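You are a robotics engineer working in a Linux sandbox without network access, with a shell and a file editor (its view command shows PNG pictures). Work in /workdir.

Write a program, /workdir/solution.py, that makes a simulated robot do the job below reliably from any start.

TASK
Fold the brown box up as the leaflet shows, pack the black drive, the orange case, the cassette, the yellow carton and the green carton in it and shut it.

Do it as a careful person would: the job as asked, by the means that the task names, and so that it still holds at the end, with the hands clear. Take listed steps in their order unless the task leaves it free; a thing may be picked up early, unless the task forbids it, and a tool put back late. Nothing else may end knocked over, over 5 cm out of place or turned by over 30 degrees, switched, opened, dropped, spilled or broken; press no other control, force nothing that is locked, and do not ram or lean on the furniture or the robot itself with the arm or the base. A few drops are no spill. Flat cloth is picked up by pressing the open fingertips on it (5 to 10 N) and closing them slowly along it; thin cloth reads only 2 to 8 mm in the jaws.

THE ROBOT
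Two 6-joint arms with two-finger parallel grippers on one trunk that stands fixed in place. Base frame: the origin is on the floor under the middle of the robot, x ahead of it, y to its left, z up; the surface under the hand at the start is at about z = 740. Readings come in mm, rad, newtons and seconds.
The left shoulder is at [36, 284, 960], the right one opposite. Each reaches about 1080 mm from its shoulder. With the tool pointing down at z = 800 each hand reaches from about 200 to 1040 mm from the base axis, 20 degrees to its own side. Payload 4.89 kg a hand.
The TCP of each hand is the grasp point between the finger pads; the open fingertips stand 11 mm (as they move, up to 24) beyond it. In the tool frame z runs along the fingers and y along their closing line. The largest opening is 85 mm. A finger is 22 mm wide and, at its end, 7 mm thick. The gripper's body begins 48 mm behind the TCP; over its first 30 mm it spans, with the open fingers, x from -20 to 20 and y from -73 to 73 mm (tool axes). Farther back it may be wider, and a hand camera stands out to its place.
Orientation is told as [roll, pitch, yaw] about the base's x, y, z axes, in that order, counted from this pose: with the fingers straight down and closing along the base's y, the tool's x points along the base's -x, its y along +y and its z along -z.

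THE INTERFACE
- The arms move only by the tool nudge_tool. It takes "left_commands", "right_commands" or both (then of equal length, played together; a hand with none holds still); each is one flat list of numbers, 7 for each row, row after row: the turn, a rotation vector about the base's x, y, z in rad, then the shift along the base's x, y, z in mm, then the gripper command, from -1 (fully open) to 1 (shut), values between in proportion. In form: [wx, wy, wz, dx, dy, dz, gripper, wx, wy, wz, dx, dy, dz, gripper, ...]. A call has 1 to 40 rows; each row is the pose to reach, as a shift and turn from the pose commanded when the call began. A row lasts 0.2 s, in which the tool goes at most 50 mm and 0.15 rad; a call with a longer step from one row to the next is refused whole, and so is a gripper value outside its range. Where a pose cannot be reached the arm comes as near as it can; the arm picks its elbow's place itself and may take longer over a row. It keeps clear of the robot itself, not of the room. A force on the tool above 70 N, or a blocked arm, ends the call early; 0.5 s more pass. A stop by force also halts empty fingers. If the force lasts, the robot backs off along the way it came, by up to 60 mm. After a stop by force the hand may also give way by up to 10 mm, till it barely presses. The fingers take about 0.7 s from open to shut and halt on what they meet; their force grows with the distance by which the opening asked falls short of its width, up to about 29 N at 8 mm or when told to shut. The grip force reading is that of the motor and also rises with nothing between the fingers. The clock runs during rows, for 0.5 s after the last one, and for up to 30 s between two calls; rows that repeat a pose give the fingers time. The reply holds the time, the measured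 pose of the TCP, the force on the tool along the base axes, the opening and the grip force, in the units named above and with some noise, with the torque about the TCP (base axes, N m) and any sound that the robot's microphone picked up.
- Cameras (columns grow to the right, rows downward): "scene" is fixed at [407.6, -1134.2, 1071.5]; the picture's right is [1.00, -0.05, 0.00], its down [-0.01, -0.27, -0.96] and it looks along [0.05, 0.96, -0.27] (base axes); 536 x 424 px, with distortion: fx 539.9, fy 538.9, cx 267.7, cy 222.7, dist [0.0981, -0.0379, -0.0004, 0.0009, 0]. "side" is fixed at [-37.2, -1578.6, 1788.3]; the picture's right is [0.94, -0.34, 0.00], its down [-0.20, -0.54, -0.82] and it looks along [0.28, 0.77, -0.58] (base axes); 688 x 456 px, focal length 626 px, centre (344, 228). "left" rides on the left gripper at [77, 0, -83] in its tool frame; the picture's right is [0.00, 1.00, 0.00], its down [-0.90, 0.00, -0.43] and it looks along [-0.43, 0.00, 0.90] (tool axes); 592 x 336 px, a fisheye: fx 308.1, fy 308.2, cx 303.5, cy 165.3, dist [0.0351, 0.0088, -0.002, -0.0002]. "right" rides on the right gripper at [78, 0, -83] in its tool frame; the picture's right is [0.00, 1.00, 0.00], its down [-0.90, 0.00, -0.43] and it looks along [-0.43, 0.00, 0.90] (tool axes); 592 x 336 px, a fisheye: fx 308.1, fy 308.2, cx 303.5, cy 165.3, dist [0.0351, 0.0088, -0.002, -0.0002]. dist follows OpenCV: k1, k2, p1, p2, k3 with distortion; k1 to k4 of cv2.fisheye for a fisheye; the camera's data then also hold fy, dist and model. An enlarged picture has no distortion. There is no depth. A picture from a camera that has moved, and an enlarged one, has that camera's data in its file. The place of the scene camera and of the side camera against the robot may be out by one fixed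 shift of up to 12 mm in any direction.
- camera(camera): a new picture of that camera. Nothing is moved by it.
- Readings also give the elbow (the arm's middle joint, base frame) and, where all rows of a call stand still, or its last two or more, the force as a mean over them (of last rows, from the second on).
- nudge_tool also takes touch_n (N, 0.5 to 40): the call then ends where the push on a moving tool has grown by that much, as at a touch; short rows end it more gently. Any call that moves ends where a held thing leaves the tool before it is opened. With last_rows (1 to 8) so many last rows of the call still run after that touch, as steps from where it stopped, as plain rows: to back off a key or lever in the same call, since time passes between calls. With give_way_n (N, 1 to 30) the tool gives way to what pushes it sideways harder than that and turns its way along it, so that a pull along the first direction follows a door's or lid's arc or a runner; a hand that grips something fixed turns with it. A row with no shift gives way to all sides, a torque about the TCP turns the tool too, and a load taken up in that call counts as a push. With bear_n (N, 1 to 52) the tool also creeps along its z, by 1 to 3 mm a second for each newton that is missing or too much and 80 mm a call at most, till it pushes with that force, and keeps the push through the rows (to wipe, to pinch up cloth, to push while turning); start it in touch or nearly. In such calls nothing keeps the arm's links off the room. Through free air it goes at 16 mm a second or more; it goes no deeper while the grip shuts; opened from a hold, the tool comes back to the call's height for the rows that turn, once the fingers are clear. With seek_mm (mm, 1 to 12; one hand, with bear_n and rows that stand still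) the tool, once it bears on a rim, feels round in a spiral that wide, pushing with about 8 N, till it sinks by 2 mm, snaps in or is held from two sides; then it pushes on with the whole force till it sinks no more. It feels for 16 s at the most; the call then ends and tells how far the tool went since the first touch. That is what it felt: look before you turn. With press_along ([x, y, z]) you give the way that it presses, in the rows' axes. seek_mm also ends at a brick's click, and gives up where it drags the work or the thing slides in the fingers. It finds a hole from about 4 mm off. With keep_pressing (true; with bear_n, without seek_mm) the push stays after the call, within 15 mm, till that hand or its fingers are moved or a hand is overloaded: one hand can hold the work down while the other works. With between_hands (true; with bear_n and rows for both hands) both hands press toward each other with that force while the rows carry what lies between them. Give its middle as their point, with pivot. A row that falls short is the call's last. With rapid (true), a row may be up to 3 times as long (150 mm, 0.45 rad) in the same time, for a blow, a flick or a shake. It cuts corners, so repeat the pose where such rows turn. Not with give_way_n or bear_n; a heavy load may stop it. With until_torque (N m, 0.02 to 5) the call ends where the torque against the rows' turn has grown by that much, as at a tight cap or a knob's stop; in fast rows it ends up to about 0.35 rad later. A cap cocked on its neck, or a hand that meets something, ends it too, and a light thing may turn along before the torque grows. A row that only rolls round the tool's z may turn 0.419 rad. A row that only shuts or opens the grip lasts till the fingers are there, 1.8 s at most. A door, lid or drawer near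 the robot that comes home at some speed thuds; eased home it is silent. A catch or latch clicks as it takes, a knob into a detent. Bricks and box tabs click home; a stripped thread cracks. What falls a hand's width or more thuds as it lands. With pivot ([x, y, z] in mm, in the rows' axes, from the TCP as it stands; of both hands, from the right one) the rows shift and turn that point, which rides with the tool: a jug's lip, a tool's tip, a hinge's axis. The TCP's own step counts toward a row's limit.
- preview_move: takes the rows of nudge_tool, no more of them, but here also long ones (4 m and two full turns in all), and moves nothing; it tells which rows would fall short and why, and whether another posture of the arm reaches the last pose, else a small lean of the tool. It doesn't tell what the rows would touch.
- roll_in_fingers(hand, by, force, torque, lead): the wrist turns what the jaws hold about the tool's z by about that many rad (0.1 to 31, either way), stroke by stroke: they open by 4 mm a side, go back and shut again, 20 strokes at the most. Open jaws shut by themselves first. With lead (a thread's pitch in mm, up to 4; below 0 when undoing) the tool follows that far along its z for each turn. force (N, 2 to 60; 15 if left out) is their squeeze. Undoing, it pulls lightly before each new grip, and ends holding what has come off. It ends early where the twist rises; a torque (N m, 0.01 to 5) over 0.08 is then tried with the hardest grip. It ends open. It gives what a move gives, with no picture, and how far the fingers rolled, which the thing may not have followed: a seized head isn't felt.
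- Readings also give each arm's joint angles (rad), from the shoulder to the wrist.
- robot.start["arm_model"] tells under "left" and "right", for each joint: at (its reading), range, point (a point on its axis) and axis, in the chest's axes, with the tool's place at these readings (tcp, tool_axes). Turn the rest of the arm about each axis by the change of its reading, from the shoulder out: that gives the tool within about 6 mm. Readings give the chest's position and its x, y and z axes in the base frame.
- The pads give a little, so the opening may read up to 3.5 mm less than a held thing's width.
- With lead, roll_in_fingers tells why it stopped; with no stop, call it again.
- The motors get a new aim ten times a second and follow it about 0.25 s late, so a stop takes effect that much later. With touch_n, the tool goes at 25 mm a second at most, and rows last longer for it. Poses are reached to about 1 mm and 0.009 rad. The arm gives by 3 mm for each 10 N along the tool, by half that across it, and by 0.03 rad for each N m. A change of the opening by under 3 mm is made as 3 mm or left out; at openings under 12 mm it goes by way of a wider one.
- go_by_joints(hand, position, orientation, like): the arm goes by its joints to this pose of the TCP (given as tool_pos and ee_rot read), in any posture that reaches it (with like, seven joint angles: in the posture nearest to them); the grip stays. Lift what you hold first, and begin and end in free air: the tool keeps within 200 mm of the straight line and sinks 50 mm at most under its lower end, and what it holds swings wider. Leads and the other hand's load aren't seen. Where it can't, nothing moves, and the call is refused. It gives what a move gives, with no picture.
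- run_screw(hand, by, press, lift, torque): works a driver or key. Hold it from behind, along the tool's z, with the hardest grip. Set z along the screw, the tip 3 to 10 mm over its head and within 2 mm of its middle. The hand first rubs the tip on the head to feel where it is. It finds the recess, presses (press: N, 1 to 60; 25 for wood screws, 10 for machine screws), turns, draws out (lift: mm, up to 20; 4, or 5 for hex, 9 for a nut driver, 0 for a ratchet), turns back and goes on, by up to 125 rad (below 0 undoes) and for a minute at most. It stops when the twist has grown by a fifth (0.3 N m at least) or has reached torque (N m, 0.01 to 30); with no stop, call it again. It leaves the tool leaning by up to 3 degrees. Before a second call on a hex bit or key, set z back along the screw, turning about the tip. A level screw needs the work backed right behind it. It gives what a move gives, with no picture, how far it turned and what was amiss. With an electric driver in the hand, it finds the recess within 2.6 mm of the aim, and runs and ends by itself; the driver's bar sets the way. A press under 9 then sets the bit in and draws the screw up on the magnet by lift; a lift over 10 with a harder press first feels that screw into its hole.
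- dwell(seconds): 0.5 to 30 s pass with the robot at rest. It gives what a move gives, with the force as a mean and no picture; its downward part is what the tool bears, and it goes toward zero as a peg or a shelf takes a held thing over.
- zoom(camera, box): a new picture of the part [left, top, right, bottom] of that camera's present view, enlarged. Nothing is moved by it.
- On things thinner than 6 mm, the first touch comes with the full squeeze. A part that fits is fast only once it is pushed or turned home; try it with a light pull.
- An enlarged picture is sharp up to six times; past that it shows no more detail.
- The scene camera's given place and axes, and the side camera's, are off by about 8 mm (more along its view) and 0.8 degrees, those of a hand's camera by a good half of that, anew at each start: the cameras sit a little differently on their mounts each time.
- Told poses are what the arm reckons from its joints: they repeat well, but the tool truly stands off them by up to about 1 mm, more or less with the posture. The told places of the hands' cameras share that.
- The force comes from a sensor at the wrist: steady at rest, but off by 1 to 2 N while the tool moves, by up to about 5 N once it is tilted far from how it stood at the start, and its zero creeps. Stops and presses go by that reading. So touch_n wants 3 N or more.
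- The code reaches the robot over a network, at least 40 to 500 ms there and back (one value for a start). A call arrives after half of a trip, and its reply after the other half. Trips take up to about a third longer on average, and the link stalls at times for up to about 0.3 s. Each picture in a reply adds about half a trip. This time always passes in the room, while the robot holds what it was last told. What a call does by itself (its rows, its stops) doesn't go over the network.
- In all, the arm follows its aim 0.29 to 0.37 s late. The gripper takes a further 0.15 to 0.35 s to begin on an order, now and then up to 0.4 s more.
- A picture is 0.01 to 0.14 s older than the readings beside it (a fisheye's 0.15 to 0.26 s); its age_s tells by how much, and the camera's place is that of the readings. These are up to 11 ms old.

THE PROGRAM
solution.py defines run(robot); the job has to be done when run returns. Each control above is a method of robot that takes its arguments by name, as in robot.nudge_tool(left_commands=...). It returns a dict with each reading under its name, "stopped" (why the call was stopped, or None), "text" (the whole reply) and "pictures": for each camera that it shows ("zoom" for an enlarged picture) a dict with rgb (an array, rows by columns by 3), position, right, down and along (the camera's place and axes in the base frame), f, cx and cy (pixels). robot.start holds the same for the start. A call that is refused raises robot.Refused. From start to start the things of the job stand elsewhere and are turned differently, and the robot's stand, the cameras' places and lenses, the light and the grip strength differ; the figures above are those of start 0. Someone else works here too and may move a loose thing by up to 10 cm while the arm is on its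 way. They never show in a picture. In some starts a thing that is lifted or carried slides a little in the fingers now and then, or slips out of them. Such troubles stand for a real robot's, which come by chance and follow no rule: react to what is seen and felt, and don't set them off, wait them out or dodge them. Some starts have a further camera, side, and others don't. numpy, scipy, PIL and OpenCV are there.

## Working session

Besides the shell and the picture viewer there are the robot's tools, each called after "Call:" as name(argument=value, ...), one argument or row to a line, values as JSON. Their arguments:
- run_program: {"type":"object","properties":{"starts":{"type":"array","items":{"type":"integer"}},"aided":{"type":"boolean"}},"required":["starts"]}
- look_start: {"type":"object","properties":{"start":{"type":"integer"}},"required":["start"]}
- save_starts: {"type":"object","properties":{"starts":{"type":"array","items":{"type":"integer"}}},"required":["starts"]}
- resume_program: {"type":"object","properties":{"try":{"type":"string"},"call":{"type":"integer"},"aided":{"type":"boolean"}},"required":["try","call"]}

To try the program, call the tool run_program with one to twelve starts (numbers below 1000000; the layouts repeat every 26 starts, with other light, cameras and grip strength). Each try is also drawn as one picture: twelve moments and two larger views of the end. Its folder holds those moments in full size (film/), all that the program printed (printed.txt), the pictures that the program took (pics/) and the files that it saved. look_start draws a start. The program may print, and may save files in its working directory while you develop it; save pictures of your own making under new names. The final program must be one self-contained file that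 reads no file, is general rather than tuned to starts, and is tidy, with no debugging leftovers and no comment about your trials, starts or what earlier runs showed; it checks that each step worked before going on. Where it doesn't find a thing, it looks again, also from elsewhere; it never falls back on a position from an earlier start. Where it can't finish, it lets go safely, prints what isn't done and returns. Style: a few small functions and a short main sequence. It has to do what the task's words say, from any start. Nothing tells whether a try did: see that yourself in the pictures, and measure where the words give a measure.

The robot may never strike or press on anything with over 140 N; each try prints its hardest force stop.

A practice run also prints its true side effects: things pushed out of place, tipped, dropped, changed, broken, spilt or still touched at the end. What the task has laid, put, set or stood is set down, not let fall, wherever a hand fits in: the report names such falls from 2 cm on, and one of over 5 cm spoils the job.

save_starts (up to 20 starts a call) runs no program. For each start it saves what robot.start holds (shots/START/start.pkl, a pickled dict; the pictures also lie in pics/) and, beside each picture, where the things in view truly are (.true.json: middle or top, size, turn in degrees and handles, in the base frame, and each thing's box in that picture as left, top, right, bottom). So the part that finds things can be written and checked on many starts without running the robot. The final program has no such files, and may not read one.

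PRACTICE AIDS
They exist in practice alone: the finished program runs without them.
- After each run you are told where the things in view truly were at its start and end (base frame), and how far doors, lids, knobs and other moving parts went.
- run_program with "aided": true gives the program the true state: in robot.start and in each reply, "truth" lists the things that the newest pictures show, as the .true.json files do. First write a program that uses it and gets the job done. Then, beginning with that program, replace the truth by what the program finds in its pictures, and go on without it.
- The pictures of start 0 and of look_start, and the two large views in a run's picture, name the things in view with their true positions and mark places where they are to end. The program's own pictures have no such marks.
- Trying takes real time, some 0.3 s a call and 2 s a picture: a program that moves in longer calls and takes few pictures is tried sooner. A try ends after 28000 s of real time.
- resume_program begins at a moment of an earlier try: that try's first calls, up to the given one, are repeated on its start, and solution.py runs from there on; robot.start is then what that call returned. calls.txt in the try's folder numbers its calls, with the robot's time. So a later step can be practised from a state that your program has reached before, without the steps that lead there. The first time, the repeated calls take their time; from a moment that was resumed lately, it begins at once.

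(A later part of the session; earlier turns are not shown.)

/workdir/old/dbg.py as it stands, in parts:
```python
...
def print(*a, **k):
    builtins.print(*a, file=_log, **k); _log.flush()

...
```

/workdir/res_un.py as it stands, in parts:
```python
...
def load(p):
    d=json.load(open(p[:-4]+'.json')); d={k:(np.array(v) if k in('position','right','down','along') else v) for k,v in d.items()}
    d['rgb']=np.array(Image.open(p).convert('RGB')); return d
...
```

View /workdir/pics/end042.png

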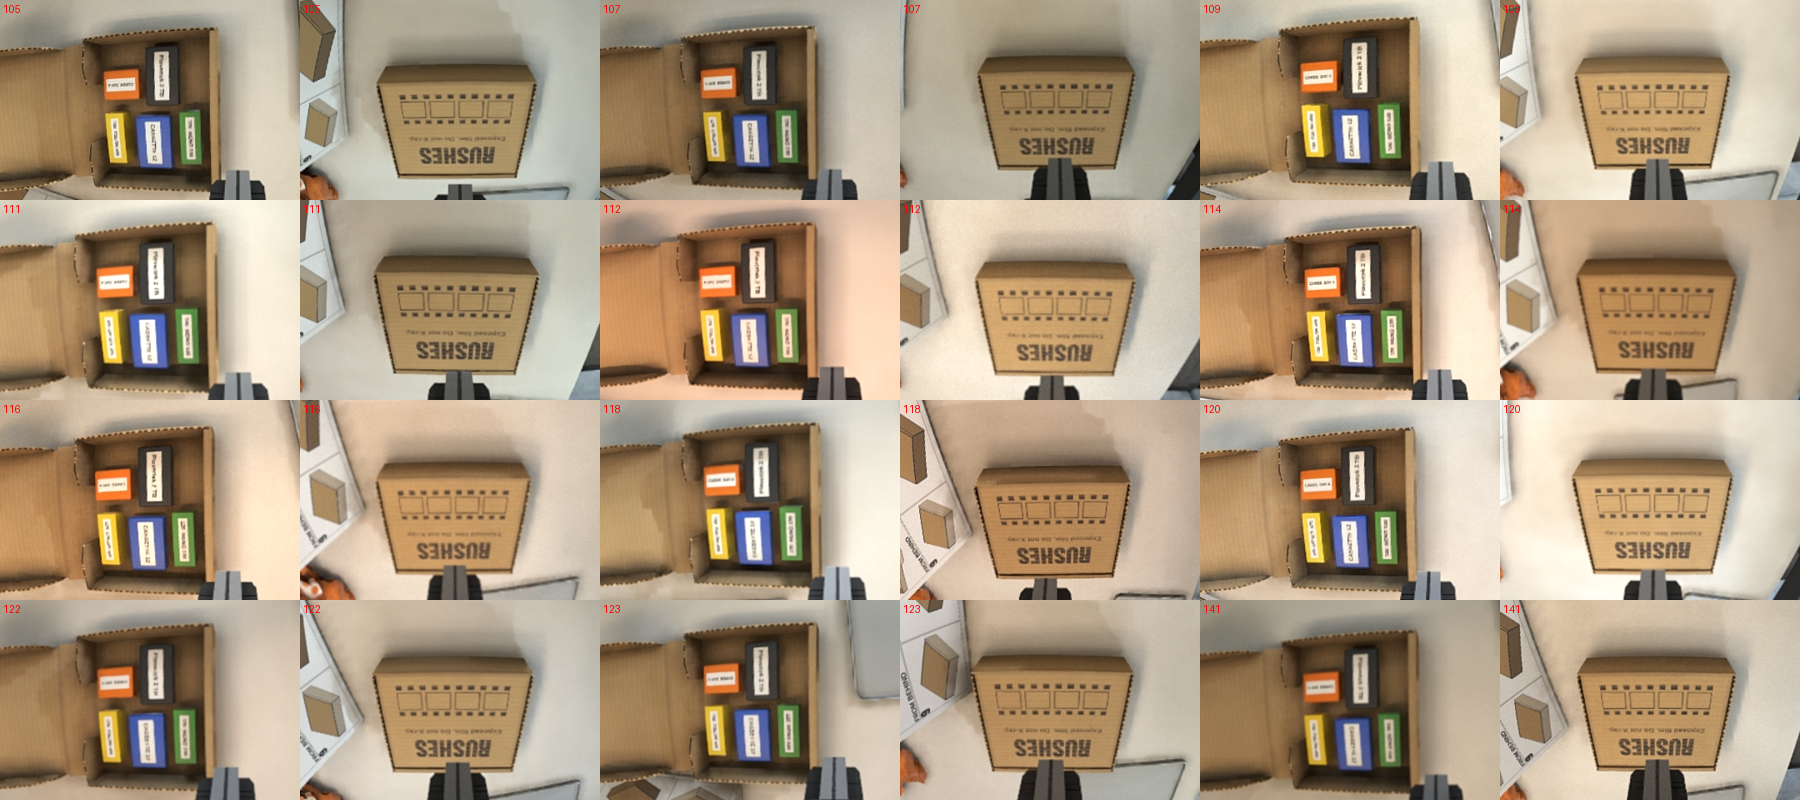

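Call:
run_program(
  starts=[5221,5223,5224,5217,5209,5225,5200,5202,5204,5206,5213,5222],
  aided=false,
)

```text
start 5221: the program ran to its end; ended at 730 s after 320 calls; force stops 0; side effects: none; picture: runs/043_start5221/film.png
truly, at the start (base frame, mm): brown box middle [539.0, -125.0, 741.0], turned 161.0 degrees; black drive middle [548.0, 277.0, 752.0], turned -90.0 degrees; brown box inside top [539.0, -127.0, 743.0], turned 161.0 degrees; orange case middle [557.0, 194.0, 752.0], turned -98.0 degrees; cassette middle [407.0, 205.0, 752.0], turned -91.0 degrees; yellow carton middle [411.0, 288.0, 757.0], turned -97.0 degrees; green carton middle [484.0, 220.0, 757.0], turned -1.0 degrees; brown box left side middle [655.0, -166.0, 741.0], turned to 0.0 degrees (shut 90.0, open 0.0); box leaflet middle [858.0, -272.0, 873.0], turned -78.0 degrees; brown box left back ear middle [618.0, -271.0, 741.0], turned to 0.0 degrees (shut 90.0, open 0.0); brown box left front ear middle [692.0, -59.0, 741.0], turned to -0.0 degrees (shut 90.0, open 0.0); brown box back wall middle [502.0, -231.0, 741.0], turned to -0.0 degrees (shut 90.0, open 0.0); brown box front wall middle [576.0, -19.0, 741.0], turned to -0.0 degrees (shut 90.0, open 0.0); rushes tray middle [479.0, 240.0, 745.0], turned -93.0 degrees; brown box wall top middle [586.0, 8.0, 741.0], turned to -0.0 degrees (shut 90.0, open 0.0); brown box left lid wing middle [572.0, -372.0, 741.0], turned to 0.0 degrees (shut 90.0, open 0.0)
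truly, at the end (base frame, mm): brown box middle [555.0, -127.0, 741.0], turned 165.0 degrees; black drive middle [515.0, -103.0, 751.0], turned -105.0 degrees; brown box inside top [554.0, -129.0, 743.0], turned 165.0 degrees; orange case middle [508.0, -162.0, 751.0], turned 164.0 degrees; cassette middle [596.0, -140.0, 751.0], turned -105.0 degrees; yellow carton middle [574.0, -186.0, 756.0], turned -105.0 degrees; green carton middle [602.0, -87.0, 756.0], turned -105.0 degrees; brown box back wall middle [531.0, -212.0, 767.0], turned to 87.5 degrees (shut 90.0, open 0.0); brown box lid middle [553.0, -134.0, 792.0], turned to 92.6 degrees (shut 90.0, open 0.0); brown box right back ear middle [467.0, -190.0, 767.0], turned to 89.4 degrees (shut 90.0, open 0.0); brown box left back ear middle [598.0, -226.0, 767.0], turned to 89.4 degrees (shut 90.0, open 0.0); brown box left lid wing middle [642.0, -155.0, 772.0], turned to 91.1 degrees (shut 90.0, open 0.0); brown box right lid wing middle [465.0, -106.0, 772.0], turned to 88.5 degrees (shut 90.0, open 0.0); brown box right side middle [462.0, -102.0, 767.0], turned to 89.6 degrees (shut 90.0, open 0.0); brown box left side middle [648.0, -153.0, 767.0], turned to 89.6 degrees (shut 90.0, open 0.0); brown box wall top middle [577.0, -47.0, 792.0], turned to 91.7 degrees (shut 90.0, open 0.0)
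truly, parts that move: brown box left side turns from 90 (shut) to 0 (open) degrees: 0 at the start, 0 to 153.9 on the way, 89.6 at the end; brown box left back ear turns from 90 (shut) to 0 (open) degrees: 0 at the start, -55.1 to 149.3 on the way, 89.4 at the end; brown box left front ear turns from 90 (shut) to 0 (open) degrees: -0 at the start, -55.1 to 151.2 on the way, 89.6 at the end; brown box back wall turns from 90 (shut) to 0 (open) degrees: -0 at the start, -1.8 to 90.5 on the way, 87.5 at the end; brown box front wall turns from 90 (shut) to 0 (open) degrees: -0 at the start, -0.1 to 90.5 on the way, 89.5 at the end; brown box wall top turns from 90 (shut) to 0 (open) degrees: -0 at the start, -0 to 95.1 on the way, 91.7 at the end; brown box left lid wing turns from 90 (shut) to 0 (open) degrees: 0 at the start, 0 to 158.1 on the way, 91.1 at the end; brown box inner wall turns from 90 (shut) to 0 (open) degrees: -0 at the start, -0 to 154.7 on the way, 88.1 at the end

start 5223: the program ran to its end; ended at 813 s after 331 calls; force stops 0; side effects: none; picture: runs/043_start5223/film.png
truly, at the start (base frame, mm): brown box middle [406.0, -204.0, 741.0], turned -174.0 degrees; black drive middle [447.0, 181.0, 752.0], turned -88.0 degrees; brown box inside top [406.0, -206.0, 743.0], turned -174.0 degrees; orange case middle [457.0, 98.0, 752.0], turned -96.0 degrees; cassette middle [307.0, 106.0, 752.0], turned -89.0 degrees; yellow carton middle [309.0, 189.0, 757.0], turned -95.0 degrees; green carton middle [384.0, 122.0, 757.0], turned 1.0 degrees; box leaflet middle [689.0, -369.0, 873.0], turned -95.0 degrees; brown box left back ear middle [538.0, -304.0, 741.0], turned to 0.0 degrees (shut 90.0, open 0.0); brown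 box left side middle [527.0, -192.0, 741.0], turned to 0.0 degrees (shut 90.0, open 0.0); brown box left lid wing middle [539.0, -415.0, 741.0], turned to 0.0 degrees (shut 90.0, open 0.0); brown box back wall middle [417.0, -316.0, 741.0], turned to -0.0 degrees (shut 90.0, open 0.0); brown box lid middle [427.0, -422.0, 741.0], turned to 0.0 degrees (shut 90.0, open 0.0); green audio lead middle [561.0, 274.0, 746.0]; brown box left front ear middle [516.0, -80.0, 741.0], turned to -0.0 degrees (shut 90.0, open 0.0); red audio lead middle [561.0, 318.0, 746.0]
truly, at the end (base frame, mm): brown box middle [481.0, -143.0, 741.0], turned 177.0 degrees; black drive middle [437.0, -128.0, 751.0], turned -92.0 degrees; brown box inside top [481.0, -145.0, 743.0], turned 177.0 degrees; orange case middle [442.0, -188.0, 751.0], turned 177.0 degrees; cassette middle [525.0, -148.0, 751.0], turned -93.0 degrees; yellow carton middle [514.0, -197.0, 756.0], turned -93.0 degrees; green carton middle [518.0, -95.0, 756.0], turned -93.0 degrees; brown box back wall middle [477.0, -231.0, 767.0], turned to 87.5 degrees (shut 90.0, open 0.0); brown box lid middle [481.0, -150.0, 792.0], turned to 92.6 degrees (shut 90.0, open 0.0); brown box left back ear middle [545.0, -230.0, 767.0], turned to 89.4 degrees (shut 90.0, open 0.0); brown box right back ear middle [409.0, -223.0, 767.0], turned to 89.4 degrees (shut 90.0, open 0.0); brown box left lid wing middle [573.0, -151.0, 773.0], turned to 90.4 degrees (shut 90.0, open 0.0); brown box right lid wing middle [389.0, -142.0, 773.0], turned to 89.8 degrees (shut 90.0, open 0.0); brown box left side middle [578.0, -147.0, 767.0], turned to 89.6 degrees (shut 90.0, open 0.0); brown box right side middle [385.0, -138.0, 767.0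], turned to 89.6 degrees (shut 90.0, open 0.0); box leaflet middle [689.0, -369.0, 873.0], turned -95.0 degrees
truly, parts that move: brown box left back ear turns from 90 (shut) to 0 (open) degrees: 0 at the start, -58.8 to 149.8 on the way, 89.4 at the end; brown box left side turns from 90 (shut) to 0 (open) degrees: 0 at the start, 0 to 155 on the way, 89.6 at the end; brown box left lid wing turns from 90 (shut) to 0 (open) degrees: 0 at the start, 0 to 156.6 on the way, 90.4 at the end; brown box back wall turns from 90 (shut) to 0 (open) degrees: -0 at the start, -1.2 to 90.5 on the way, 87.5 at the end; brown box lid turns from 90 (shut) to 0 (open) degrees: 0 at the start, -0.4 to 92.6 on the way, 92.6 at the end; brown box left front ear turns from 90 (shut) to 0 (open) degrees: -0 at the start, -58.9 to 150.1 on the way, 89.6 at the end; brown box lid flap turns from 90 (shut) to 0 (open) degrees: 0 at the start, 0 to 102 on the way, 86.5 at the end; brown box front wall turns from 90 (shut) to 0 (open) degrees: -0 at the start, -0.1 to 90.5 on the way, 89.5 at the end

start 5224: the program ran to its end; ended at 825 s after 323 calls; force stops 0; side effects: none; picture: runs/043_start5224/film.png
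truly, at the start (base frame, mm): brown box middle [403.0, -224.0, 741.0], turned 155.0 degrees; black drive middle [362.0, 155.0, 752.0], turned -162.0 degrees; brown box inside top [402.0, -225.0, 743.0], turned 155.0 degrees; orange case middle [286.0, 123.0, 752.0], turned -170.0 degrees; cassette middle [252.0, 269.0, 752.0], turned -163.0 degrees; yellow carton middle [332.0, 290.0, 757.0], turned -169.0 degrees; green carton middle [289.0, 200.0, 757.0], turned -73.0 degrees; box leaflet middle [747.0, -372.0, 873.0], turned -90.0 degrees; brown box left side middle [514.0, -276.0, 741.0], turned to 0.0 degrees (shut 90.0, open 0.0); brown box left front ear middle [561.0, -174.0, 741.0], turned to -0.0 degrees (shut 90.0, open 0.0); brown box left back ear middle [466.0, -377.0, 741.0], turned to 0.0 degrees (shut 90.0, open 0.0); red audio lead middle [561.0, 318.0, 746.0]; blue audio lead middle [561.0, 362.0, 746.0]; green audio lead middle [561.0, 274.0, 746.0]; audio lead tray middle [600.0, 338.0, 745.0], turned -90.0 degrees; red audio plug middle [641.0, 304.0, 751.0], turned 90.0 degrees
truly, at the end (base frame, mm): brown box middle [513.0, -185.0, 741.0], turned 170.0 degrees; black drive middle [473.0, -165.0, 751.0], turned -101.0 degrees; brown box inside top [513.0, -187.0, 743.0], turned 170.0 degrees; orange case middle [470.0, -225.0, 751.0], turned 170.0 degrees; cassette middle [555.0, -194.0, 751.0], turned -100.0 degrees; yellow carton middle [540.0, -242.0, 756.0], turned 80.0 degrees; green carton middle [556.0, -139.0, 756.0], turned -100.0 degrees; brown box back wall middle [498.0, -272.0, 767.0], turned to 87.5 degrees (shut 90.0, open 0.0); brown box lid middle [512.0, -192.0, 793.0], turned to 92.3 degrees (shut 90.0, open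 0.0); brown box right back ear middle [432.0, -256.0, 767.0], turned to 89.4 degrees (shut 90.0, open 0.0); brown box left back ear middle [566.0, -279.0, 767.0], turned to 89.4 degrees (shut 90.0, open 0.0); brown box right lid wing middle [422.0, -173.0, 773.0], turned to 89.5 degrees (shut 90.0, open 0.0); brown box left lid wing middle [602.0, -204.0, 773.0], turned to 92.4 degrees (shut 90.0, open 0.0); brown box right side middle [418.0, -169.0, 767.0], turned to 89.6 degrees (shut 90.0, open 0.0); brown box left side middle [608.0, -201.0, 767.0], turned to 89.6 degrees (shut 90.0, open 0.0); brown box wall top middle [527.0, -103.0, 793.0], turned to 88.5 degrees (shut 90.0, open 0.0)
truly, parts that move: brown box left side turns from 90 (shut) to 0 (open) degrees: 0 at the start, 0 to 154.3 on the way, 89.6 at the end; brown box left front ear turns from 90 (shut) to 0 (open) degrees: -0 at the start, -56.7 to 150.2 on the way, 89.6 at the end; brown box left back ear turns from 90 (shut) to 0 (open) degrees: 0 at the start, -56.7 to 149.9 on the way, 89.4 at the end; brown box front wall turns from 90 (shut) to 0 (open) degrees: -0 at the start, -0.1 to 90.5 on the way, 89.4 at the end; brown box wall top turns from 90 (shut) to 0 (open) degrees: -0 at the start, -0 to 95.1 on the way, 88.5 at the end; brown box inner wall turns from 90 (shut) to 0 (open) degrees: -0 at the start, -0 to 150.7 on the way, 91 at the end; brown box back wall turns from 90 (shut) to 0 (open) degrees: -0 at the start, -1.6 to 90.5 on the way, 87.5 at the end; brown box left lid wing turns from 90 (shut) to 0 (open) degrees: 0 at the start, 0 to 159.7 on the way, 92.4 at the end

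start 5217: the program ran to its end; ended at 707 s after 328 calls; force stops 0; side effects: none; picture: runs/043_start5217/film.png
truly, at the start (base frame, mm): brown box middle [441.0, -282.0, 741.0], turned -161.0 degrees; black drive middle [425.0, 4.0, 752.0], turned -179.0 degrees; brown box inside top [441.0, -283.0, 743.0], turned -161.0 degrees; orange case middle [342.0, -5.0, 752.0], turned 173.0 degrees; cassette middle [352.0, 145.0, 752.0], turned 180.0 degrees; yellow carton middle [435.0, 142.0, 757.0], turned 174.0 degrees; green carton middle [367.0, 69.0, 757.0], turned -90.0 degrees; brown box back wall middle [477.0, -388.0, 741.0], turned to -0.0 degrees (shut 90.0, open 0.0); brown box left back ear middle [592.0, -348.0, 741.0], turned to 0.0 degrees (shut 90.0, open 0.0); brown box left side middle [557.0, -243.0, 741.0], turned to 0.0 degrees (shut 90.0, open 0.0); green audio lead middle [611.0, 175.0, 746.0]; red audio lead middle [611.0, 219.0, 746.0]; brown box lid middle [511.0, -489.0, 741.0], turned to 0.0 degrees (shut 90.0, open 0.0); blue audio lead middle [611.0, 263.0, 746.0]; brown box right back ear middle [361.0, -427.0, 741.0], turned to 0.0 degrees (shut 90.0, open 0.0); brown box left lid wing middle [618.0, -457.0, 741.0], turned to 0.0 degrees (shut 90.0, open 0.0)
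truly, at the end (base frame, mm): brown box middle [503.0, -250.0, 741.0], turned -179.0 degrees; black drive middle [458.0, -237.0, 751.0], turned -90.0 degrees; brown box inside top [503.0, -252.0, 743.0], turned -179.0 degrees; orange case middle [465.0, -297.0, 751.0], turned 180.0 degrees; cassette middle [547.0, -252.0, 751.0], turned -90.0 degrees; yellow carton middle [537.0, -304.0, 756.0], turned 90.0 degrees; green carton middle [537.0, -200.0, 756.0], turned -90.0 degrees; brown box back wall middle [504.0, -338.0, 767.0], turned to 87.5 degrees (shut 90.0, open 0.0); brown box lid middle [503.0, -257.0, 793.0], turned to 92.4 degrees (shut 90.0, open 0.0); brown box right back ear middle [436.0, -334.0, 767.0], turned to 89.4 degrees (shut 90.0, open 0.0); brown box left back ear middle [572.0, -333.0, 767.0], turned to 89.4 degrees (shut 90.0, open 0.0); brown box right lid wing middle [410.0, -255.0, 773.0], turned to 88.0 degrees (shut 90.0, open 0.0); brown box left lid wing middle [594.0, -253.0, 773.0], turned to 90.8 degrees (shut 90.0, open 0.0); brown box right side middle [406.0, -251.0, 767.0], turned to 89.6 degrees (shut 90.0, open 0.0); brown box left side middle [599.0, -249.0, 767.0], turned to 89.6 degrees (shut 90.0, open 0.0); brown box wall top middle [502.0, -167.0, 793.0], turned to 89.2 degrees (shut 90.0, open 0.0)
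truly, parts that move: brown box back wall turns from 90 (shut) to 0 (open) degrees: -0 at the start, -4.4 to 90.5 on the way, 87.5 at the end; brown box left back ear turns from 90 (shut) to 0 (open) degrees: 0 at the start, -41.5 to 151.6 on the way, 89.4 at the end; brown box left side turns from 90 (shut) to 0 (open) degrees: 0 at the start, 0 to 150.2 on the way, 89.6 at the end; brown box lid turns from 90 (shut) to 0 (open) degrees: 0 at the start, -0.3 to 92.4 on the way, 92.4 at the end; brown box right back ear turns from 90 (shut) to 0 (open) degrees: 0 at the start, -42 to 153.9 on the way, 89.4 at the end; brown box left lid wing turns from 90 (shut) to 0 (open) degrees: 0 at the start, 0 to 157.7 on the way, 90.8 at the end; brown box right side turns from 90 (shut) to 0 (open) degrees: 0 at the start, 0 to 150.4 on the way, 89.6 at the end; brown box front wall turns from 90 (shut) to 0 (open) degrees: -0 at the start, -0.1 to 90.5 on the way, 89.5 at the end

start 5209: the program ran to its end; ended at 717 s after 307 calls; force stops 0; side effects: none; picture: runs/043_start5209/film.png
truly, at the start (base frame, mm): brown box middle [456.0, -201.0, 741.0], turned -160.0 degrees; black drive middle [602.0, 195.0, 752.0], turned -71.0 degrees; brown box inside top [457.0, -202.0, 743.0], turned -160.0 degrees; orange case middle [636.0, 120.0, 752.0], turned -79.0 degrees; cassette middle [491.0, 82.0, 752.0], turned -72.0 degrees; yellow carton middle [468.0, 161.0, 757.0], turned -78.0 degrees; green carton middle [559.0, 120.0, 757.0], turned 18.0 degrees; brown box left side middle [571.0, -159.0, 741.0], turned to 0.0 degrees (shut 90.0, open 0.0); rushes tray middle [548.0, 138.0, 745.0], turned -74.0 degrees; brown box left back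 ear middle [609.0, -264.0, 741.0], turned to 0.0 degrees (shut 90.0, open 0.0); brown box back wall middle [495.0, -306.0, 741.0], turned to -0.0 degrees (shut 90.0, open 0.0); brown box left front ear middle [533.0, -53.0, 741.0], turned to -0.0 degrees (shut 90.0, open 0.0); brown box front wall middle [418.0, -95.0, 741.0], turned to -0.0 degrees (shut 90.0, open 0.0); brown box wall top middle [408.0, -68.0, 741.0], turned to -0.0 degrees (shut 90.0, open 0.0); green audio lead middle [661.0, 324.0, 746.0]; brown box inner wall middle [399.0, -41.0, 741.0], turned to -0.0 degrees (shut 90.0, open 0.0)
truly, at the end (base frame, mm): brown box middle [466.0, -199.0, 741.0], turned -159.0 degrees; black drive middle [422.0, -203.0, 751.0], turned -69.0 degrees; brown box inside top [467.0, -201.0, 743.0], turned -159.0 degrees; orange case middle [450.0, -256.0, 751.0], turned -158.0 degrees; cassette middle [508.0, -185.0, 751.0], turned -68.0 degrees; yellow carton middle [518.0, -236.0, 756.0], turned -69.0 degrees; green carton middle [480.0, -140.0, 756.0], turned -69.0 degrees; brown box back wall middle [498.0, -281.0, 767.0], turned to 87.5 degrees (shut 90.0, open 0.0); brown box lid middle [469.0, -206.0, 792.0], turned to 92.6 degrees (shut 90.0, open 0.0); brown box right back ear middle [433.0, -302.0, 767.0], turned to 89.4 degrees (shut 90.0, open 0.0); brown box left back ear middle [560.0, -252.0, 767.0], turned to 89.4 degrees (shut 90.0, open 0.0); brown box right lid wing middle [382.0, -237.0, 772.0], turned to 89.8 degrees (shut 90.0, open 0.0); brown box left lid wing middle [553.0, -169.0, 772.0], turned to 89.8 degrees (shut 90.0, open 0.0); brown box right side middle [376.0, -235.0, 767.0], turned to 89.6 degrees (shut 90.0, open 0.0); brown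 box left side middle [556.0, -164.0, 767.0], turned to 89.6 degrees (shut 90.0, open 0.0); brown box wall top middle [436.0, -122.0, 792.0], turned to 91.2 degrees (shut 90.0, open 0.0)
truly, parts that move: brown box left side turns from 90 (shut) to 0 (open) degrees: 0 at the start, 0 to 153.1 on the way, 89.6 at the end; brown box left back ear turns from 90 (shut) to 0 (open) degrees: 0 at the start, -52.3 to 151.6 on the way, 89.4 at the end; brown box back wall turns from 90 (shut) to 0 (open) degrees: -0 at the start, -0.9 to 90.5 on the way, 87.5 at the end; brown box left front ear turns from 90 (shut) to 0 (open) degrees: -0 at the start, -52.3 to 150.3 on the way, 89.6 at the end; brown box front wall turns from 90 (shut) to 0 (open) degrees: -0 at the start, -0.1 to 90.5 on the way, 89.5 at the end; brown box wall top turns from 90 (shut) to 0 (open) degrees: -0 at the start, -0 to 94.9 on the way, 91.2 at the end; brown box inner wall turns from 90 (shut) to 0 (open) degrees: -0 at the start, -0 to 153.8 on the way, 88.9 at the end; brown box right side turns from 90 (shut) to 0 (open) degrees: 0 at the start, 0 to 155.1 on the way, 89.6 at the end

start 5225: the program ran to its end; ended at 814 s after 341 calls; force stops 0; side effects: none; picture: runs/043_start5225/film.png
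truly, at the start (base frame, mm): brown box middle [588.0, -209.0, 741.0], turned -162.0 degrees; black drive middle [604.0, 184.0, 752.0], turned -83.0 degrees; brown box inside top [589.0, -211.0, 743.0], turned -162.0 degrees; orange case middle [621.0, 103.0, 752.0], turned -91.0 degrees; cassette middle [471.0, 97.0, 752.0], turned -84.0 degrees; yellow carton middle [466.0, 180.0, 757.0], turned -90.0 degrees; green carton middle [546.0, 120.0, 757.0], turned 6.0 degrees; brown box back wall middle [622.0, -316.0, 741.0], turned to -0.0 degrees (shut 90.0, open 0.0); brown box lid middle [655.0, -418.0, 741.0], turned to 0.0 degrees (shut 90.0, open 0.0); brown box left back ear middle [738.0, -279.0, 741.0], turned to 0.0 degrees (shut 90.0, open 0.0); brown box left lid wing middle [762.0, -387.0, 741.0], turned to 0.0 degrees (shut 90.0, open 0.0); brown box right back ear middle [506.0, -353.0, 741.0], turned to 0.0 degrees (shut 90.0, open 0.0); brown box left side middle [705.0, -172.0, 741.0], turned to 0.0 degrees (shut 90.0, open 0.0); box leaflet middle [898.0, -398.0, 873.0], turned -94.0 degrees; brown box right lid wing middle [549.0, -455.0, 741.0], turned to 0.0 degrees (shut 90.0, open 0.0); brown box lid flap middle [686.0, -516.0, 741.0], turned to 0.0 degrees (shut 90.0, open 0.0)
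truly, at the end (base frame, mm): brown box middle [582.0, -208.0, 741.0], turned -166.0 degrees; black drive middle [534.0, -207.0, 751.0], turned -76.0 degrees; brown box inside top [582.0, -210.0, 743.0], turned -166.0 degrees; orange case middle [558.0, -262.0, 751.0], turned -166.0 degrees; cassette middle [624.0, -201.0, 751.0], turned -76.0 degrees; yellow carton middle [628.0, -251.0, 756.0], turned -76.0 degrees; green carton middle [604.0, -150.0, 756.0], turned -76.0 degrees; brown box back wall middle [603.0, -293.0, 767.0], turned to 87.5 degrees (shut 90.0, open 0.0); brown box lid middle [584.0, -215.0, 792.0], turned to 92.7 degrees (shut 90.0, open 0.0); brown box right back ear middle [536.0, -305.0, 767.0], turned to 89.5 degrees (shut 90.0, open 0.0); brown box left back ear middle [668.0, -272.0, 767.0], turned to 89.4 degrees (shut 90.0, open 0.0); brown box right lid wing middle [493.0, -234.0, 772.0], turned to 88.9 degrees (shut 90.0, open 0.0); brown box left lid wing middle [672.0, -189.0, 772.0], turned to 89.8 degrees (shut 90.0, open 0.0); brown box right side middle [488.0, -231.0, 767.0], turned to 89.9 degrees (shut 90.0, open 0.0); brown box left side middle [676.0, -184.0, 767.0], turned to 89.5 degrees (shut 90.0, open 0.0); brown box wall top middle [561.0, -127.0, 793.0], turned to 87.9 degrees (shut 90.0, open 0.0)
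truly, parts that move: brown box back wall turns from 90 (shut) to 0 (open) degrees: -0 at the start, -2.1 to 90.5 on the way, 87.5 at the end; brown box lid turns from 90 (shut) to 0 (open) degrees: 0 at the start, -0.3 to 92.7 on the way, 92.7 at the end; brown box left back ear turns from 90 (shut) to 0 (open) degrees: 0 at the start, -34.8 to 151.3 on the way, 89.4 at the end; brown box left lid wing turns from 90 (shut) to 0 (open) degrees: 0 at the start, 0 to 155.8 on the way, 89.8 at the end; brown box right back ear turns from 90 (shut) to 0 (open) degrees: 0 at the start, -58.1 to 149.5 on the way, 89.5 at the end; brown box left side turns from 90 (shut) to 0 (open) degrees: 0 at the start, 0 to 148.6 on the way, 89.5 at the end; brown box right lid wing turns from 90 (shut) to 0 (open) degrees: 0 at the start, 0 to 154 on the way, 88.9 at the end; brown box lid flap turns from 90 (shut) to 0 (open) degrees: 0 at the start, 0 to 100.2 on the way, 86 at the end

start 5200: the program ran to its end; ended at 784 s after 355 calls; force stops 0; side effects: none; picture: runs/043_start5200/film.png
truly, at the start (base frame, mm): brown box middle [410.0, -282.0, 741.0], turned 158.0 degrees; black drive middle [498.0, 90.0, 752.0], turned -87.0 degrees; brown box inside top [409.0, -284.0, 743.0], turned 158.0 degrees; orange case middle [510.0, 8.0, 752.0], turned -95.0 degrees; cassette middle [360.0, 12.0, 752.0], turned -88.0 degrees; yellow carton middle [360.0, 95.0, 757.0], turned -94.0 degrees; green carton middle [436.0, 30.0, 757.0], turned 2.0 degrees; box leaflet middle [735.0, -479.0, 873.0], turned -84.0 degrees; green audio plug middle [691.0, 160.0, 751.0], turned 90.0 degrees; red audio plug middle [691.0, 204.0, 751.0], turned 90.0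 degrees; green audio plug middle [741.0, 184.0, 751.0], turned 90.0 degrees; blue audio plug middle [691.0, 248.0, 751.0], turned 90.0 degrees; red audio plug middle [741.0, 228.0, 751.0], turned 90.0 degrees; green audio lead middle [611.0, 175.0, 746.0]; red audio lead middle [611.0, 219.0, 746.0]; audio lead tray middle [650.0, 238.0, 745.0], turned -90.0 degrees
truly, at the end (base frame, mm): brown box middle [520.0, -224.0, 741.0], turned 168.0 degrees; black drive middle [480.0, -201.0, 751.0], turned -103.0 degrees; brown box inside top [520.0, -226.0, 743.0], turned 168.0 degrees; orange case middle [475.0, -259.0, 751.0], turned 168.0 degrees; cassette middle [563.0, -235.0, 751.0], turned -103.0 degrees; yellow carton middle [542.0, -282.0, 756.0], turned -103.0 degrees; green carton middle [566.0, -180.0, 756.0], turned -103.0 degrees; brown box back wall middle [501.0, -310.0, 767.0], turned to 87.5 degrees (shut 90.0, open 0.0); brown box lid middle [519.0, -231.0, 793.0], turned to 92.4 degrees (shut 90.0, open 0.0); brown box right back ear middle [436.0, -291.0, 767.0], turned to 89.4 degrees (shut 90.0, open 0.0); brown box left back ear middle [569.0, -321.0, 767.0], turned to 89.4 degrees (shut 90.0, open 0.0); brown box right lid wing middle [429.0, -208.0, 773.0], turned to 89.9 degrees (shut 90.0, open 0.0); brown box left lid wing middle [609.0, -248.0, 773.0], turned to 91.0 degrees (shut 90.0, open 0.0); brown box right side middle [426.0, -204.0, 767.0], turned to 89.6 degrees (shut 90.0, open 0.0); brown box left side middle [615.0, -245.0, 767.0], turned to 89.6 degrees (shut 90.0, open 0.0); brown box wall top middle [538.0, -143.0, 793.0], turned to 87.5 degrees (shut 90.0, open 0.0)
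truly, parts that move: brown box left side turns from 90 (shut) to 0 (open) degrees: 0 at the start, 0 to 152.4 on the way, 89.6 at the end; brown box left front ear turns from 90 (shut) to 0 (open) degrees: -0 at the start, -49.8 to 150.3 on the way, 89.6 at the end; brown box front wall turns from 90 (shut) to 0 (open) degrees: -0 at the start, -0.1 to 90.5 on the way, 89.5 at the end; brown box wall top turns from 90 (shut) to 0 (open) degrees: -0 at the start, -0 to 95 on the way, 87.5 at the end; brown box back wall turns from 90 (shut) to 0 (open) degrees: -0 at the start, -1.2 to 90.5 on the way, 87.5 at the end; brown box left back ear turns from 90 (shut) to 0 (open) degrees: 0 at the start, -49.7 to 151.3 on the way, 89.4 at the end; brown box right side turns from 90 (shut) to 0 (open) degrees: 0 at the start, 0 to 152.5 on the way, 89.6 at the end; brown box right back ear turns from 90 (shut) to 0 (open) degrees: 0 at the start, -50.3 to 151.6 on the way, 89.4 at the end

start 5202: the program ran to its end; ended at 831 s after 343 calls; force stops 0; side effects: none; picture: runs/043_start5202/film.png
truly, at the start (base frame, mm): brown box middle [421.0, -126.0, 741.0], turned 160.0 degrees; black drive middle [448.0, 240.0, 752.0], turned -87.0 degrees; brown box inside top [421.0, -128.0, 743.0], turned 160.0 degrees; orange case middle [460.0, 158.0, 752.0], turned -95.0 degrees; cassette middle [310.0, 162.0, 752.0], turned -88.0 degrees; yellow carton middle [310.0, 245.0, 757.0], turned -94.0 degrees; green carton middle [386.0, 180.0, 757.0], turned 2.0 degrees; yellow audio plug middle [641.0, 442.0, 751.0], turned 90.0 degrees; yellow audio lead middle [561.0, 456.0, 746.0]; blue audio plug middle [641.0, 398.0, 751.0], turned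 90.0 degrees; blue audio lead middle [561.0, 412.0, 746.0]; audio lead tray middle [600.0, 388.0, 745.0], turned -90.0 degrees; yellow audio plug middle [691.0, 466.0, 751.0], turned 90.0 degrees; blue audio plug middle [691.0, 422.0, 751.0], turned 90.0 degrees; red audio lead middle [561.0, 368.0, 746.0]; red audio plug middle [641.0, 354.0, 751.0], turned 90.0 degrees
truly, at the end (base frame, mm): brown box middle [460.0, -100.0, 741.0], turned -179.0 degrees; black drive middle [415.0, -88.0, 751.0], turned -89.0 degrees; brown box inside top [460.0, -102.0, 743.0], turned -179.0 degrees; orange case middle [424.0, -146.0, 751.0], turned -179.0 degrees; cassette middle [504.0, -102.0, 751.0], turned -90.0 degrees; yellow carton middle [496.0, -153.0, 756.0], turned -89.0 degrees; green carton middle [494.0, -48.0, 756.0], turned -89.0 degrees; brown box back wall middle [461.0, -188.0, 767.0], turned to 87.5 degrees (shut 90.0, open 0.0); brown box lid middle [460.0, -107.0, 792.0], turned to 92.9 degrees (shut 90.0, open 0.0); brown box right back ear middle [393.0, -184.0, 767.0], turned to 89.4 degrees (shut 90.0, open 0.0); brown box left back ear middle [529.0, -182.0, 767.0], turned to 89.4 degrees (shut 90.0, open 0.0); brown box right lid wing middle [368.0, -105.0, 772.0], turned to 89.6 degrees (shut 90.0, open 0.0); brown box left lid wing middle [552.0, -103.0, 772.0], turned to 90.9 degrees (shut 90.0, open 0.0); brown box right side middle [363.0, -101.0, 767.0], turned to 89.6 degrees (shut 90.0, open 0.0); brown box left side middle [556.0, -99.0, 767.0], turned to 89.6 degrees (shut 90.0, open 0.0); box leaflet middle [678.0, -341.0, 873.0], turned -88.0 degrees
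truly, parts that move: brown box left back ear turns from 90 (shut) to 0 (open) degrees: 0 at the start, -60.9 to 151.5 on the way, 89.4 at the end; brown box left side turns from 90 (shut) to 0 (open) degrees: 0 at the start, 0 to 155.6 on the way, 89.6 at the end; brown box left lid wing turns from 90 (shut) to 0 (open) degrees: 0 at the start, 0 to 157.3 on the way, 90.9 at the end; brown box back wall turns from 90 (shut) to 0 (open) degrees: -0 at the start, -1.7 to 90.5 on the way, 87.5 at the end; brown box front wall turns from 90 (shut) to 0 (open) degrees: -0 at the start, -0.1 to 90.5 on the way, 89.5 at the end; brown box right side turns from 90 (shut) to 0 (open) degrees: 0 at the start, 0 to 151.7 on the way, 89.6 at the end; brown box right back ear turns from 90 (shut) to 0 (open) degrees: 0 at the start, -47.4 to 151 on the way, 89.4 at the end; brown box wall top turns from 90 (shut) to 0 (open) degrees: -0 at the start, -0 to 95.1 on the way, 87.6 at the end

start 5204: the program ran to its end; ended at 734 s after 347 calls; force stops 0; side effects: none; picture: runs/043_start5204/film.png
truly, at the start (base frame, mm): brown box middle [349.0, -160.0, 741.0], turned -170.0 degrees; black drive middle [366.0, 150.0, 752.0], turned 174.0 degrees; brown box inside top [349.0, -162.0, 743.0], turned -170.0 degrees; orange case middle [283.0, 152.0, 752.0], turned 166.0 degrees; cassette middle [311.0, 299.0, 752.0], turned 173.0 degrees; yellow carton middle [393.0, 286.0, 757.0], turned 167.0 degrees; green carton middle [317.0, 221.0, 757.0], turned -97.0 degrees; yellow audio lead middle [561.0, 406.0, 746.0]; yellow audio plug middle [641.0, 392.0, 751.0], turned 90.0 degrees; blue audio lead middle [561.0, 362.0, 746.0]; yellow audio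 plug middle [691.0, 416.0, 751.0], turned 90.0 degrees; blue audio plug middle [641.0, 348.0, 751.0], turned 90.0 degrees; audio lead tray middle [600.0, 338.0, 745.0], turned -90.0 degrees; red audio lead middle [561.0, 318.0, 746.0]; blue audio plug middle [691.0, 372.0, 751.0], turned 90.0 degrees; red audio plug middle [641.0, 304.0, 751.0], turned 90.0 degrees
truly, at the end (base frame, mm): brown box middle [451.0, -100.0, 741.0], turned -177.0 degrees; black drive middle [408.0, -89.0, 751.0], turned -88.0 degrees; brown box inside top [451.0, -101.0, 743.0], turned -177.0 degrees; orange case middle [418.0, -147.0, 751.0], turned -177.0 degrees; cassette middle [495.0, -101.0, 751.0], turned -87.0 degrees; yellow carton middle [488.0, -150.0, 756.0], turned 93.0 degrees; green carton middle [485.0, -46.0, 756.0], turned -88.0 degrees; brown box back wall middle [455.0, -187.0, 767.0], turned to 87.5 degrees (shut 90.0, open 0.0); brown box lid middle [451.0, -107.0, 792.0], turned to 92.6 degrees (shut 90.0, open 0.0); brown box right back ear middle [387.0, -186.0, 767.0], turned to 89.4 degrees (shut 90.0, open 0.0); brown box left back ear middle [523.0, -180.0, 767.0], turned to 89.4 degrees (shut 90.0, open 0.0); brown box right lid wing middle [359.0, -108.0, 772.0], turned to 90.9 degrees (shut 90.0, open 0.0); brown box left lid wing middle [542.0, -99.0, 772.0], turned to 91.8 degrees (shut 90.0, open 0.0); brown box right side middle [354.0, -104.0, 767.0], turned to 89.6 degrees (shut 90.0, open 0.0); brown box left side middle [547.0, -95.0, 767.0], turned to 89.6 degrees (shut 90.0, open 0.0); brown box wall top middle [447.0, -16.0, 793.0], turned to 87.9 degrees (shut 90.0, open 0.0)
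truly, parts that move: brown box left front ear turns from 90 (shut) to 0 (open) degrees: -0 at the start, -53.1 to 150.7 on the way, 89.6 at the end; brown box left side turns from 90 (shut) to 0 (open) degrees: 0 at the start, 0 to 153.3 on the way, 89.6 at the end; brown box left back ear turns from 90 (shut) to 0 (open) degrees: 0 at the start, -53.1 to 152.9 on the way, 89.4 at the end; brown box left lid wing turns from 90 (shut) to 0 (open) degrees: 0 at the start, 0 to 159 on the way, 91.8 at the end; brown box back wall turns from 90 (shut) to 0 (open) degrees: -0 at the start, -1.7 to 90.5 on the way, 87.5 at the end; brown box front wall turns from 90 (shut) to 0 (open) degrees: -0 at the start, -0.1 to 90.5 on the way, 89.5 at the end; brown box right side turns from 90 (shut) to 0 (open) degrees: 0 at the start, 0 to 153.4 on the way, 89.6 at the end; brown box wall top turns from 90 (shut) to 0 (open) degrees: -0 at the start, -0 to 94.9 on the way, 87.9 at the end

start 5206: the program ran to its end; ended at 777 s after 353 calls; force stops 0; side effects: none; picture: runs/043_start5206/film.png
truly, at the start (base frame, mm): brown box middle [517.0, -314.0, 741.0], turned 146.0 degrees; black drive middle [379.0, 166.0, 752.0], turned 15.0 degrees; brown box inside top [516.0, -316.0, 743.0], turned 146.0 degrees; orange case middle [457.0, 195.0, 752.0], turned 7.0 degrees; cassette middle [484.0, 47.0, 752.0], turned 14.0 degrees; yellow carton middle [402.0, 30.0, 757.0], turned 8.0 degrees; green carton middle [450.0, 118.0, 757.0], turned 104.0 degrees; green audio lead middle [661.0, 224.0, 746.0]; red audio lead middle [661.0, 268.0, 746.0]; green audio plug middle [741.0, 210.0, 751.0], turned 90.0 degrees; red audio plug middle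 [741.0, 254.0, 751.0], turned 90.0 degrees; blue audio lead middle [661.0, 312.0, 746.0]; audio lead tray middle [700.0, 288.0, 745.0], turned -90.0 degrees; blue audio plug middle [741.0, 298.0, 751.0], turned 90.0 degrees; brown box front wall middle [579.0, -221.0, 741.0], turned to -0.0 degrees (shut 90.0, open 0.0); brown box right side middle [415.0, -247.0, 741.0], turned to 0.0 degrees (shut 90.0, open 0.0)
truly, at the end (base frame, mm): brown box middle [538.0, -235.0, 741.0], turned 163.0 degrees; black drive middle [499.0, -211.0, 751.0], turned 73.0 degrees; brown box inside top [538.0, -237.0, 743.0], turned 163.0 degrees; orange case middle [490.0, -269.0, 751.0], turned -17.0 degrees; cassette middle [579.0, -251.0, 751.0], turned 73.0 degrees; yellow carton middle [557.0, -296.0, 756.0], turned -107.0 degrees; green carton middle [587.0, -196.0, 756.0], turned 73.0 degrees; brown box back wall middle [513.0, -319.0, 767.0], turned to 87.5 degrees (shut 90.0, open 0.0); brown box lid middle [536.0, -242.0, 792.0], turned to 92.7 degrees (shut 90.0, open 0.0); brown box left back ear middle [579.0, -335.0, 767.0], turned to 89.5 degrees (shut 90.0, open 0.0); brown box right back ear middle [449.0, -295.0, 767.0], turned to 89.4 degrees (shut 90.0, open 0.0); brown box left lid wing middle [625.0, -266.0, 772.0], turned to 90.9 degrees (shut 90.0, open 0.0); brown box right lid wing middle [449.0, -212.0, 772.0], turned to 89.0 degrees (shut 90.0, open 0.0); brown box left side middle [631.0, -264.0, 767.0], turned to 89.8 degrees (shut 90.0, open 0.0); brown box right side middle [446.0, -207.0, 767.0], turned to 89.6 degrees (shut 90.0, open 0.0); brown box wall top middle [563.0, -156.0, 793.0], turned to 88.5 degrees (shut 90.0, open 0.0)
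truly, parts that move: brown box front wall turns from 90 (shut) to 0 (open) degrees: -0 at the start, -0.1 to 90.5 on the way, 89.5 at the end; brown box right side turns from 90 (shut) to 0 (open) degrees: 0 at the start, 0 to 152.9 on the way, 89.6 at the end; brown box right front ear turns from 90 (shut) to 0 (open) degrees: -0 at the start, -51.8 to 153.3 on the way, 89.6 at the end; brown box wall top turns from 90 (shut) to 0 (open) degrees: -0 at the start, -0 to 95 on the way, 88.5 at the end; brown box inner wall turns from 90 (shut) to 0 (open) degrees: -0 at the start, -0 to 153.9 on the way, 91.5 at the end; brown box back wall turns from 90 (shut) to 0 (open) degrees: -0 at the start, -1.1 to 90.5 on the way, 87.5 at the end; brown box right back ear turns from 90 (shut) to 0 (open) degrees: 0 at the start, -51.8 to 149.3 on the way, 89.4 at the end; brown box left side turns from 90 (shut) to 0 (open) degrees: 0 at the start, 0 to 154.8 on the way, 89.8 at the end

start 5213: the program ran to its end; ended at 695 s after 311 calls; force stops 0; side effects: none; picture: runs/043_start5213/film.png
truly, at the start (base frame, mm): brown box middle [522.0, -194.0, 741.0], turned -178.0 degrees; black drive middle [541.0, 177.0, 752.0], turned -89.0 degrees; brown box inside top [522.0, -195.0, 743.0], turned -178.0 degrees; orange case middle [551.0, 95.0, 752.0], turned -97.0 degrees; cassette middle [401.0, 104.0, 752.0], turned -90.0 degrees; yellow carton middle [404.0, 187.0, 757.0], turned -96.0 degrees; green carton middle [477.0, 119.0, 757.0], turned 0.0 degrees; brown box left side middle [644.0, -190.0, 741.0], turned to 0.0 degrees (shut 90.0, open 0.0); green audio lead middle [661.0, 274.0, 746.0]; red audio lead middle [661.0,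 318.0, 746.0]; box leaflet middle [807.0, -371.0, 873.0], turned -85.0 degrees; brown box left back ear middle [647.0, -301.0, 741.0], turned to 0.0 degrees (shut 90.0, open 0.0); blue audio lead middle [661.0, 362.0, 746.0]; audio lead tray middle [700.0, 338.0, 745.0], turned -90.0 degrees; brown box left front ear middle [640.0, -77.0, 741.0], turned to -0.0 degrees (shut 90.0, open 0.0); yellow audio lead middle [661.0, 406.0, 746.0]
truly, at the end (base frame, mm): brown box middle [523.0, -198.0, 741.0], turned -175.0 degrees; black drive middle [478.0, -189.0, 751.0], turned -86.0 degrees; brown box inside top [523.0, -199.0, 743.0], turned -175.0 degrees; orange case middle [490.0, -247.0, 751.0], turned -176.0 degrees; cassette middle [566.0, -198.0, 751.0], turned -86.0 degrees; yellow carton middle [562.0, -248.0, 756.0], turned -85.0 degrees; green carton middle [554.0, -145.0, 756.0], turned -86.0 degrees; brown box back wall middle [530.0, -285.0, 767.0], turned to 87.5 degrees (shut 90.0, open 0.0); brown box lid middle [523.0, -205.0, 792.0], turned to 92.7 degrees (shut 90.0, open 0.0); brown box right back ear middle [462.0, -286.0, 767.0], turned to 89.4 degrees (shut 90.0, open 0.0); brown box left back ear middle [597.0, -275.0, 767.0], turned to 89.4 degrees (shut 90.0, open 0.0); brown box right lid wing middle [431.0, -209.0, 772.0], turned to 88.9 degrees (shut 90.0, open 0.0); brown box left lid wing middle [614.0, -194.0, 772.0], turned to 91.1 degrees (shut 90.0, open 0.0); brown box right side middle [426.0, -205.0, 767.0], turned to 89.6 degrees (shut 90.0, open 0.0); brown box left side middle [619.0, -190.0, 767.0], turned to 89.6 degrees (shut 90.0, open 0.0); brown box wall top middle [516.0, -114.0, 792.0], turned to 92.0 degrees (shut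 90.0, open 0.0)
truly, parts that move: brown box left side turns from 90 (shut) to 0 (open) degrees: 0 at the start, 0 to 153.5 on the way, 89.6 at the end; brown box left back ear turns from 90 (shut) to 0 (open) degrees: 0 at the start, -53.7 to 151.5 on the way, 89.4 at the end; brown box left front ear turns from 90 (shut) to 0 (open) degrees: -0 at the start, -53.7 to 152.7 on the way, 89.6 at the end; brown box back wall turns from 90 (shut) to 0 (open) degrees: -0 at the start, -1.3 to 90.5 on the way, 87.5 at the end; brown box front wall turns from 90 (shut) to 0 (open) degrees: -0 at the start, -0.1 to 90.5 on the way, 89.5 at the end; brown box left lid wing turns from 90 (shut) to 0 (open) degrees: 0 at the start, 0 to 158.3 on the way, 91.1 at the end; brown box right back ear turns from 90 (shut) to 0 (open) degrees: 0 at the start, -53.2 to 151.9 on the way, 89.4 at the end; brown box lid turns from 90 (shut) to 0 (open) degrees: 0 at the start, -0.3 to 92.7 on the way, 92.7 at the end

start 5222: the program ran to its end; ended at 698 s after 324 calls; force stops 0; side effects: none; picture: runs/043_start5222/film.png
truly, at the start (base frame, mm): brown box middle [419.0, -161.0, 741.0], turned 164.0 degrees; black drive middle [387.0, 135.0, 752.0], turned -175.0 degrees; brown box inside top [418.0, -163.0, 743.0], turned 164.0 degrees; orange case middle [305.0, 120.0, 752.0], turned 177.0 degrees; cassette middle [304.0, 270.0, 752.0], turned -176.0 degrees; yellow carton middle [387.0, 273.0, 757.0], turned 178.0 degrees; green carton middle [325.0, 194.0, 757.0], turned -86.0 degrees; brown box left front ear middle [568.0, -88.0, 741.0], turned to -0.0 degrees (shut 90.0, open 0.0); brown box left side middle [536.0, -196.0, 741.0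], turned to 0.0 degrees (shut 90.0, open 0.0); blue audio lead middle [561.0, 312.0, 746.0]; red audio lead middle [561.0, 268.0, 746.0]; yellow audio lead middle [561.0, 356.0, 746.0]; audio lead tray middle [600.0, 288.0, 745.0], turned -90.0 degrees; blue audio plug middle [641.0, 298.0, 751.0], turned 90.0 degrees; green audio lead middle [561.0, 224.0, 746.0]; yellow audio plug middle [641.0, 342.0, 751.0], turned 90.0 degrees
truly, at the end (base frame, mm): brown box middle [481.0, -138.0, 741.0], turned 177.0 degrees; black drive middle [438.0, -123.0, 751.0], turned -93.0 degrees; brown box inside top [481.0, -139.0, 743.0], turned 177.0 degrees; orange case middle [442.0, -181.0, 751.0], turned 177.0 degrees; cassette middle [524.0, -142.0, 751.0], turned -93.0 degrees; yellow carton middle [514.0, -191.0, 756.0], turned 87.0 degrees; green carton middle [518.0, -89.0, 756.0], turned -92.0 degrees; brown box back wall middle [477.0, -225.0, 767.0], turned to 87.5 degrees (shut 90.0, open 0.0); brown box lid middle [481.0, -145.0, 793.0], turned to 92.4 degrees (shut 90.0, open 0.0); brown box left back ear middle [545.0, -224.0, 767.0], turned to 89.5 degrees (shut 90.0, open 0.0); brown box right back ear middle [409.0, -218.0, 767.0], turned to 89.4 degrees (shut 90.0, open 0.0); brown box left lid wing middle [572.0, -145.0, 773.0], turned to 91.8 degrees (shut 90.0, open 0.0); brown box right lid wing middle [389.0, -137.0, 773.0], turned to 90.0 degrees (shut 90.0, open 0.0); brown box left side middle [577.0, -142.0, 767.0], turned to 90.1 degrees (shut 90.0, open 0.0); brown box right side middle [384.0, -133.0, 767.0], turned to 89.6 degrees (shut 90.0, open 0.0); brown box wall top middle [485.0, -54.0, 793.0], turned to 87.2 degrees (shut 90.0, open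 0.0)
truly, parts that move: brown box left front ear turns from 90 (shut) to 0 (open) degrees: -0 at the start, -57.9 to 152.5 on the way, 89.6 at the end; brown box left side turns from 90 (shut) to 0 (open) degrees: 0 at the start, 0 to 154.7 on the way, 90.1 at the end; brown box front wall turns from 90 (shut) to 0 (open) degrees: -0 at the start, -0.1 to 90.5 on the way, 89.5 at the end; brown box wall top turns from 90 (shut) to 0 (open) degrees: -0 at the start, -0 to 95 on the way, 87.2 at the end; brown box inner wall turns from 90 (shut) to 0 (open) degrees: -0 at the start, -0 to 154 on the way, 92.5 at the end; brown box left back ear turns from 90 (shut) to 0 (open) degrees: 0 at the start, -57.8 to 149.4 on the way, 89.5 at the end; brown box back wall turns from 90 (shut) to 0 (open) degrees: -0 at the start, -1.6 to 90.5 on the way, 87.5 at the end; brown box right side turns from 90 (shut) to 0 (open) degrees: 0 at the start, 0 to 152.1 on the way, 89.6 at the end
```

```bash
cd /workdir; cmp solution.py old/solution_042.py && cmp solution.py runs/043_start5222/solution.py && echo same; cat runs/043_start*/printed.txt; python3 - <<'E'
import glob, json, numpy as np
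from PIL import Image, ImageDraw
runs=sorted(glob.glob('runs/043_start*'))
W=Image.new('RGB',(6*240,4*160))
for i,r in enumerate(runs):
    L=sorted(glob.glob(r+'/pics/*_left.png'))[-2]; R=sorted(glob.glob(r+'/pics/*_right.png'))[-1]
    for j,(p,box) in enumerate(((L,(20,0,380,240)),(R,(116,0,476,240)))):
        im=Image.open(p).convert('RGB').crop(box).resize((240,160)); ImageDraw.Draw(im).text((3,3),r[-4:],fill='red')
        W.paste(im,(480*(i%3)+240*j,160*(i//3)))
W.save('pics/end043.png')
# close-up looks before a grip: left camera below z=985
for r in sorted(glob.glob('runs/04[23]_start*')):
    t=[(p[-13:-10],[round(v) for v in json.load(open(p))['position']]) for p in sorted(glob.glob(r+'/pics/*_left.json'))]
    t=[(n,q) for n,q in t if q[2]<985]
    print(r[5:],len(t), ' '.join(n for n,q in t) if len(t)!=5 else '')
E
```

```text
same
042_start105 5 
042_start107 5 
042_start109 5 
042_start111 5 
042_start112 5 
042_start114 5 
042_start116 5 
042_start118 5 
042_start120 5 
042_start122 6 248 272 291 310 334 346
042_start123 5 
042_start141 5 
043_start5200 7 258 281 290 309 328 351 364
043_start5202 5 
043_start5204 6 258 277 303 322 343 356
043_start5206 5 
043_start5209 5 
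043_start5213 5 
043_start5217 5 
043_start5221 6 229 253 272 291 308 327
043_start5222 5 
043_start5223 5 
043_start5224 5 
043_start5225 6 258 280 299 318 338 350
```

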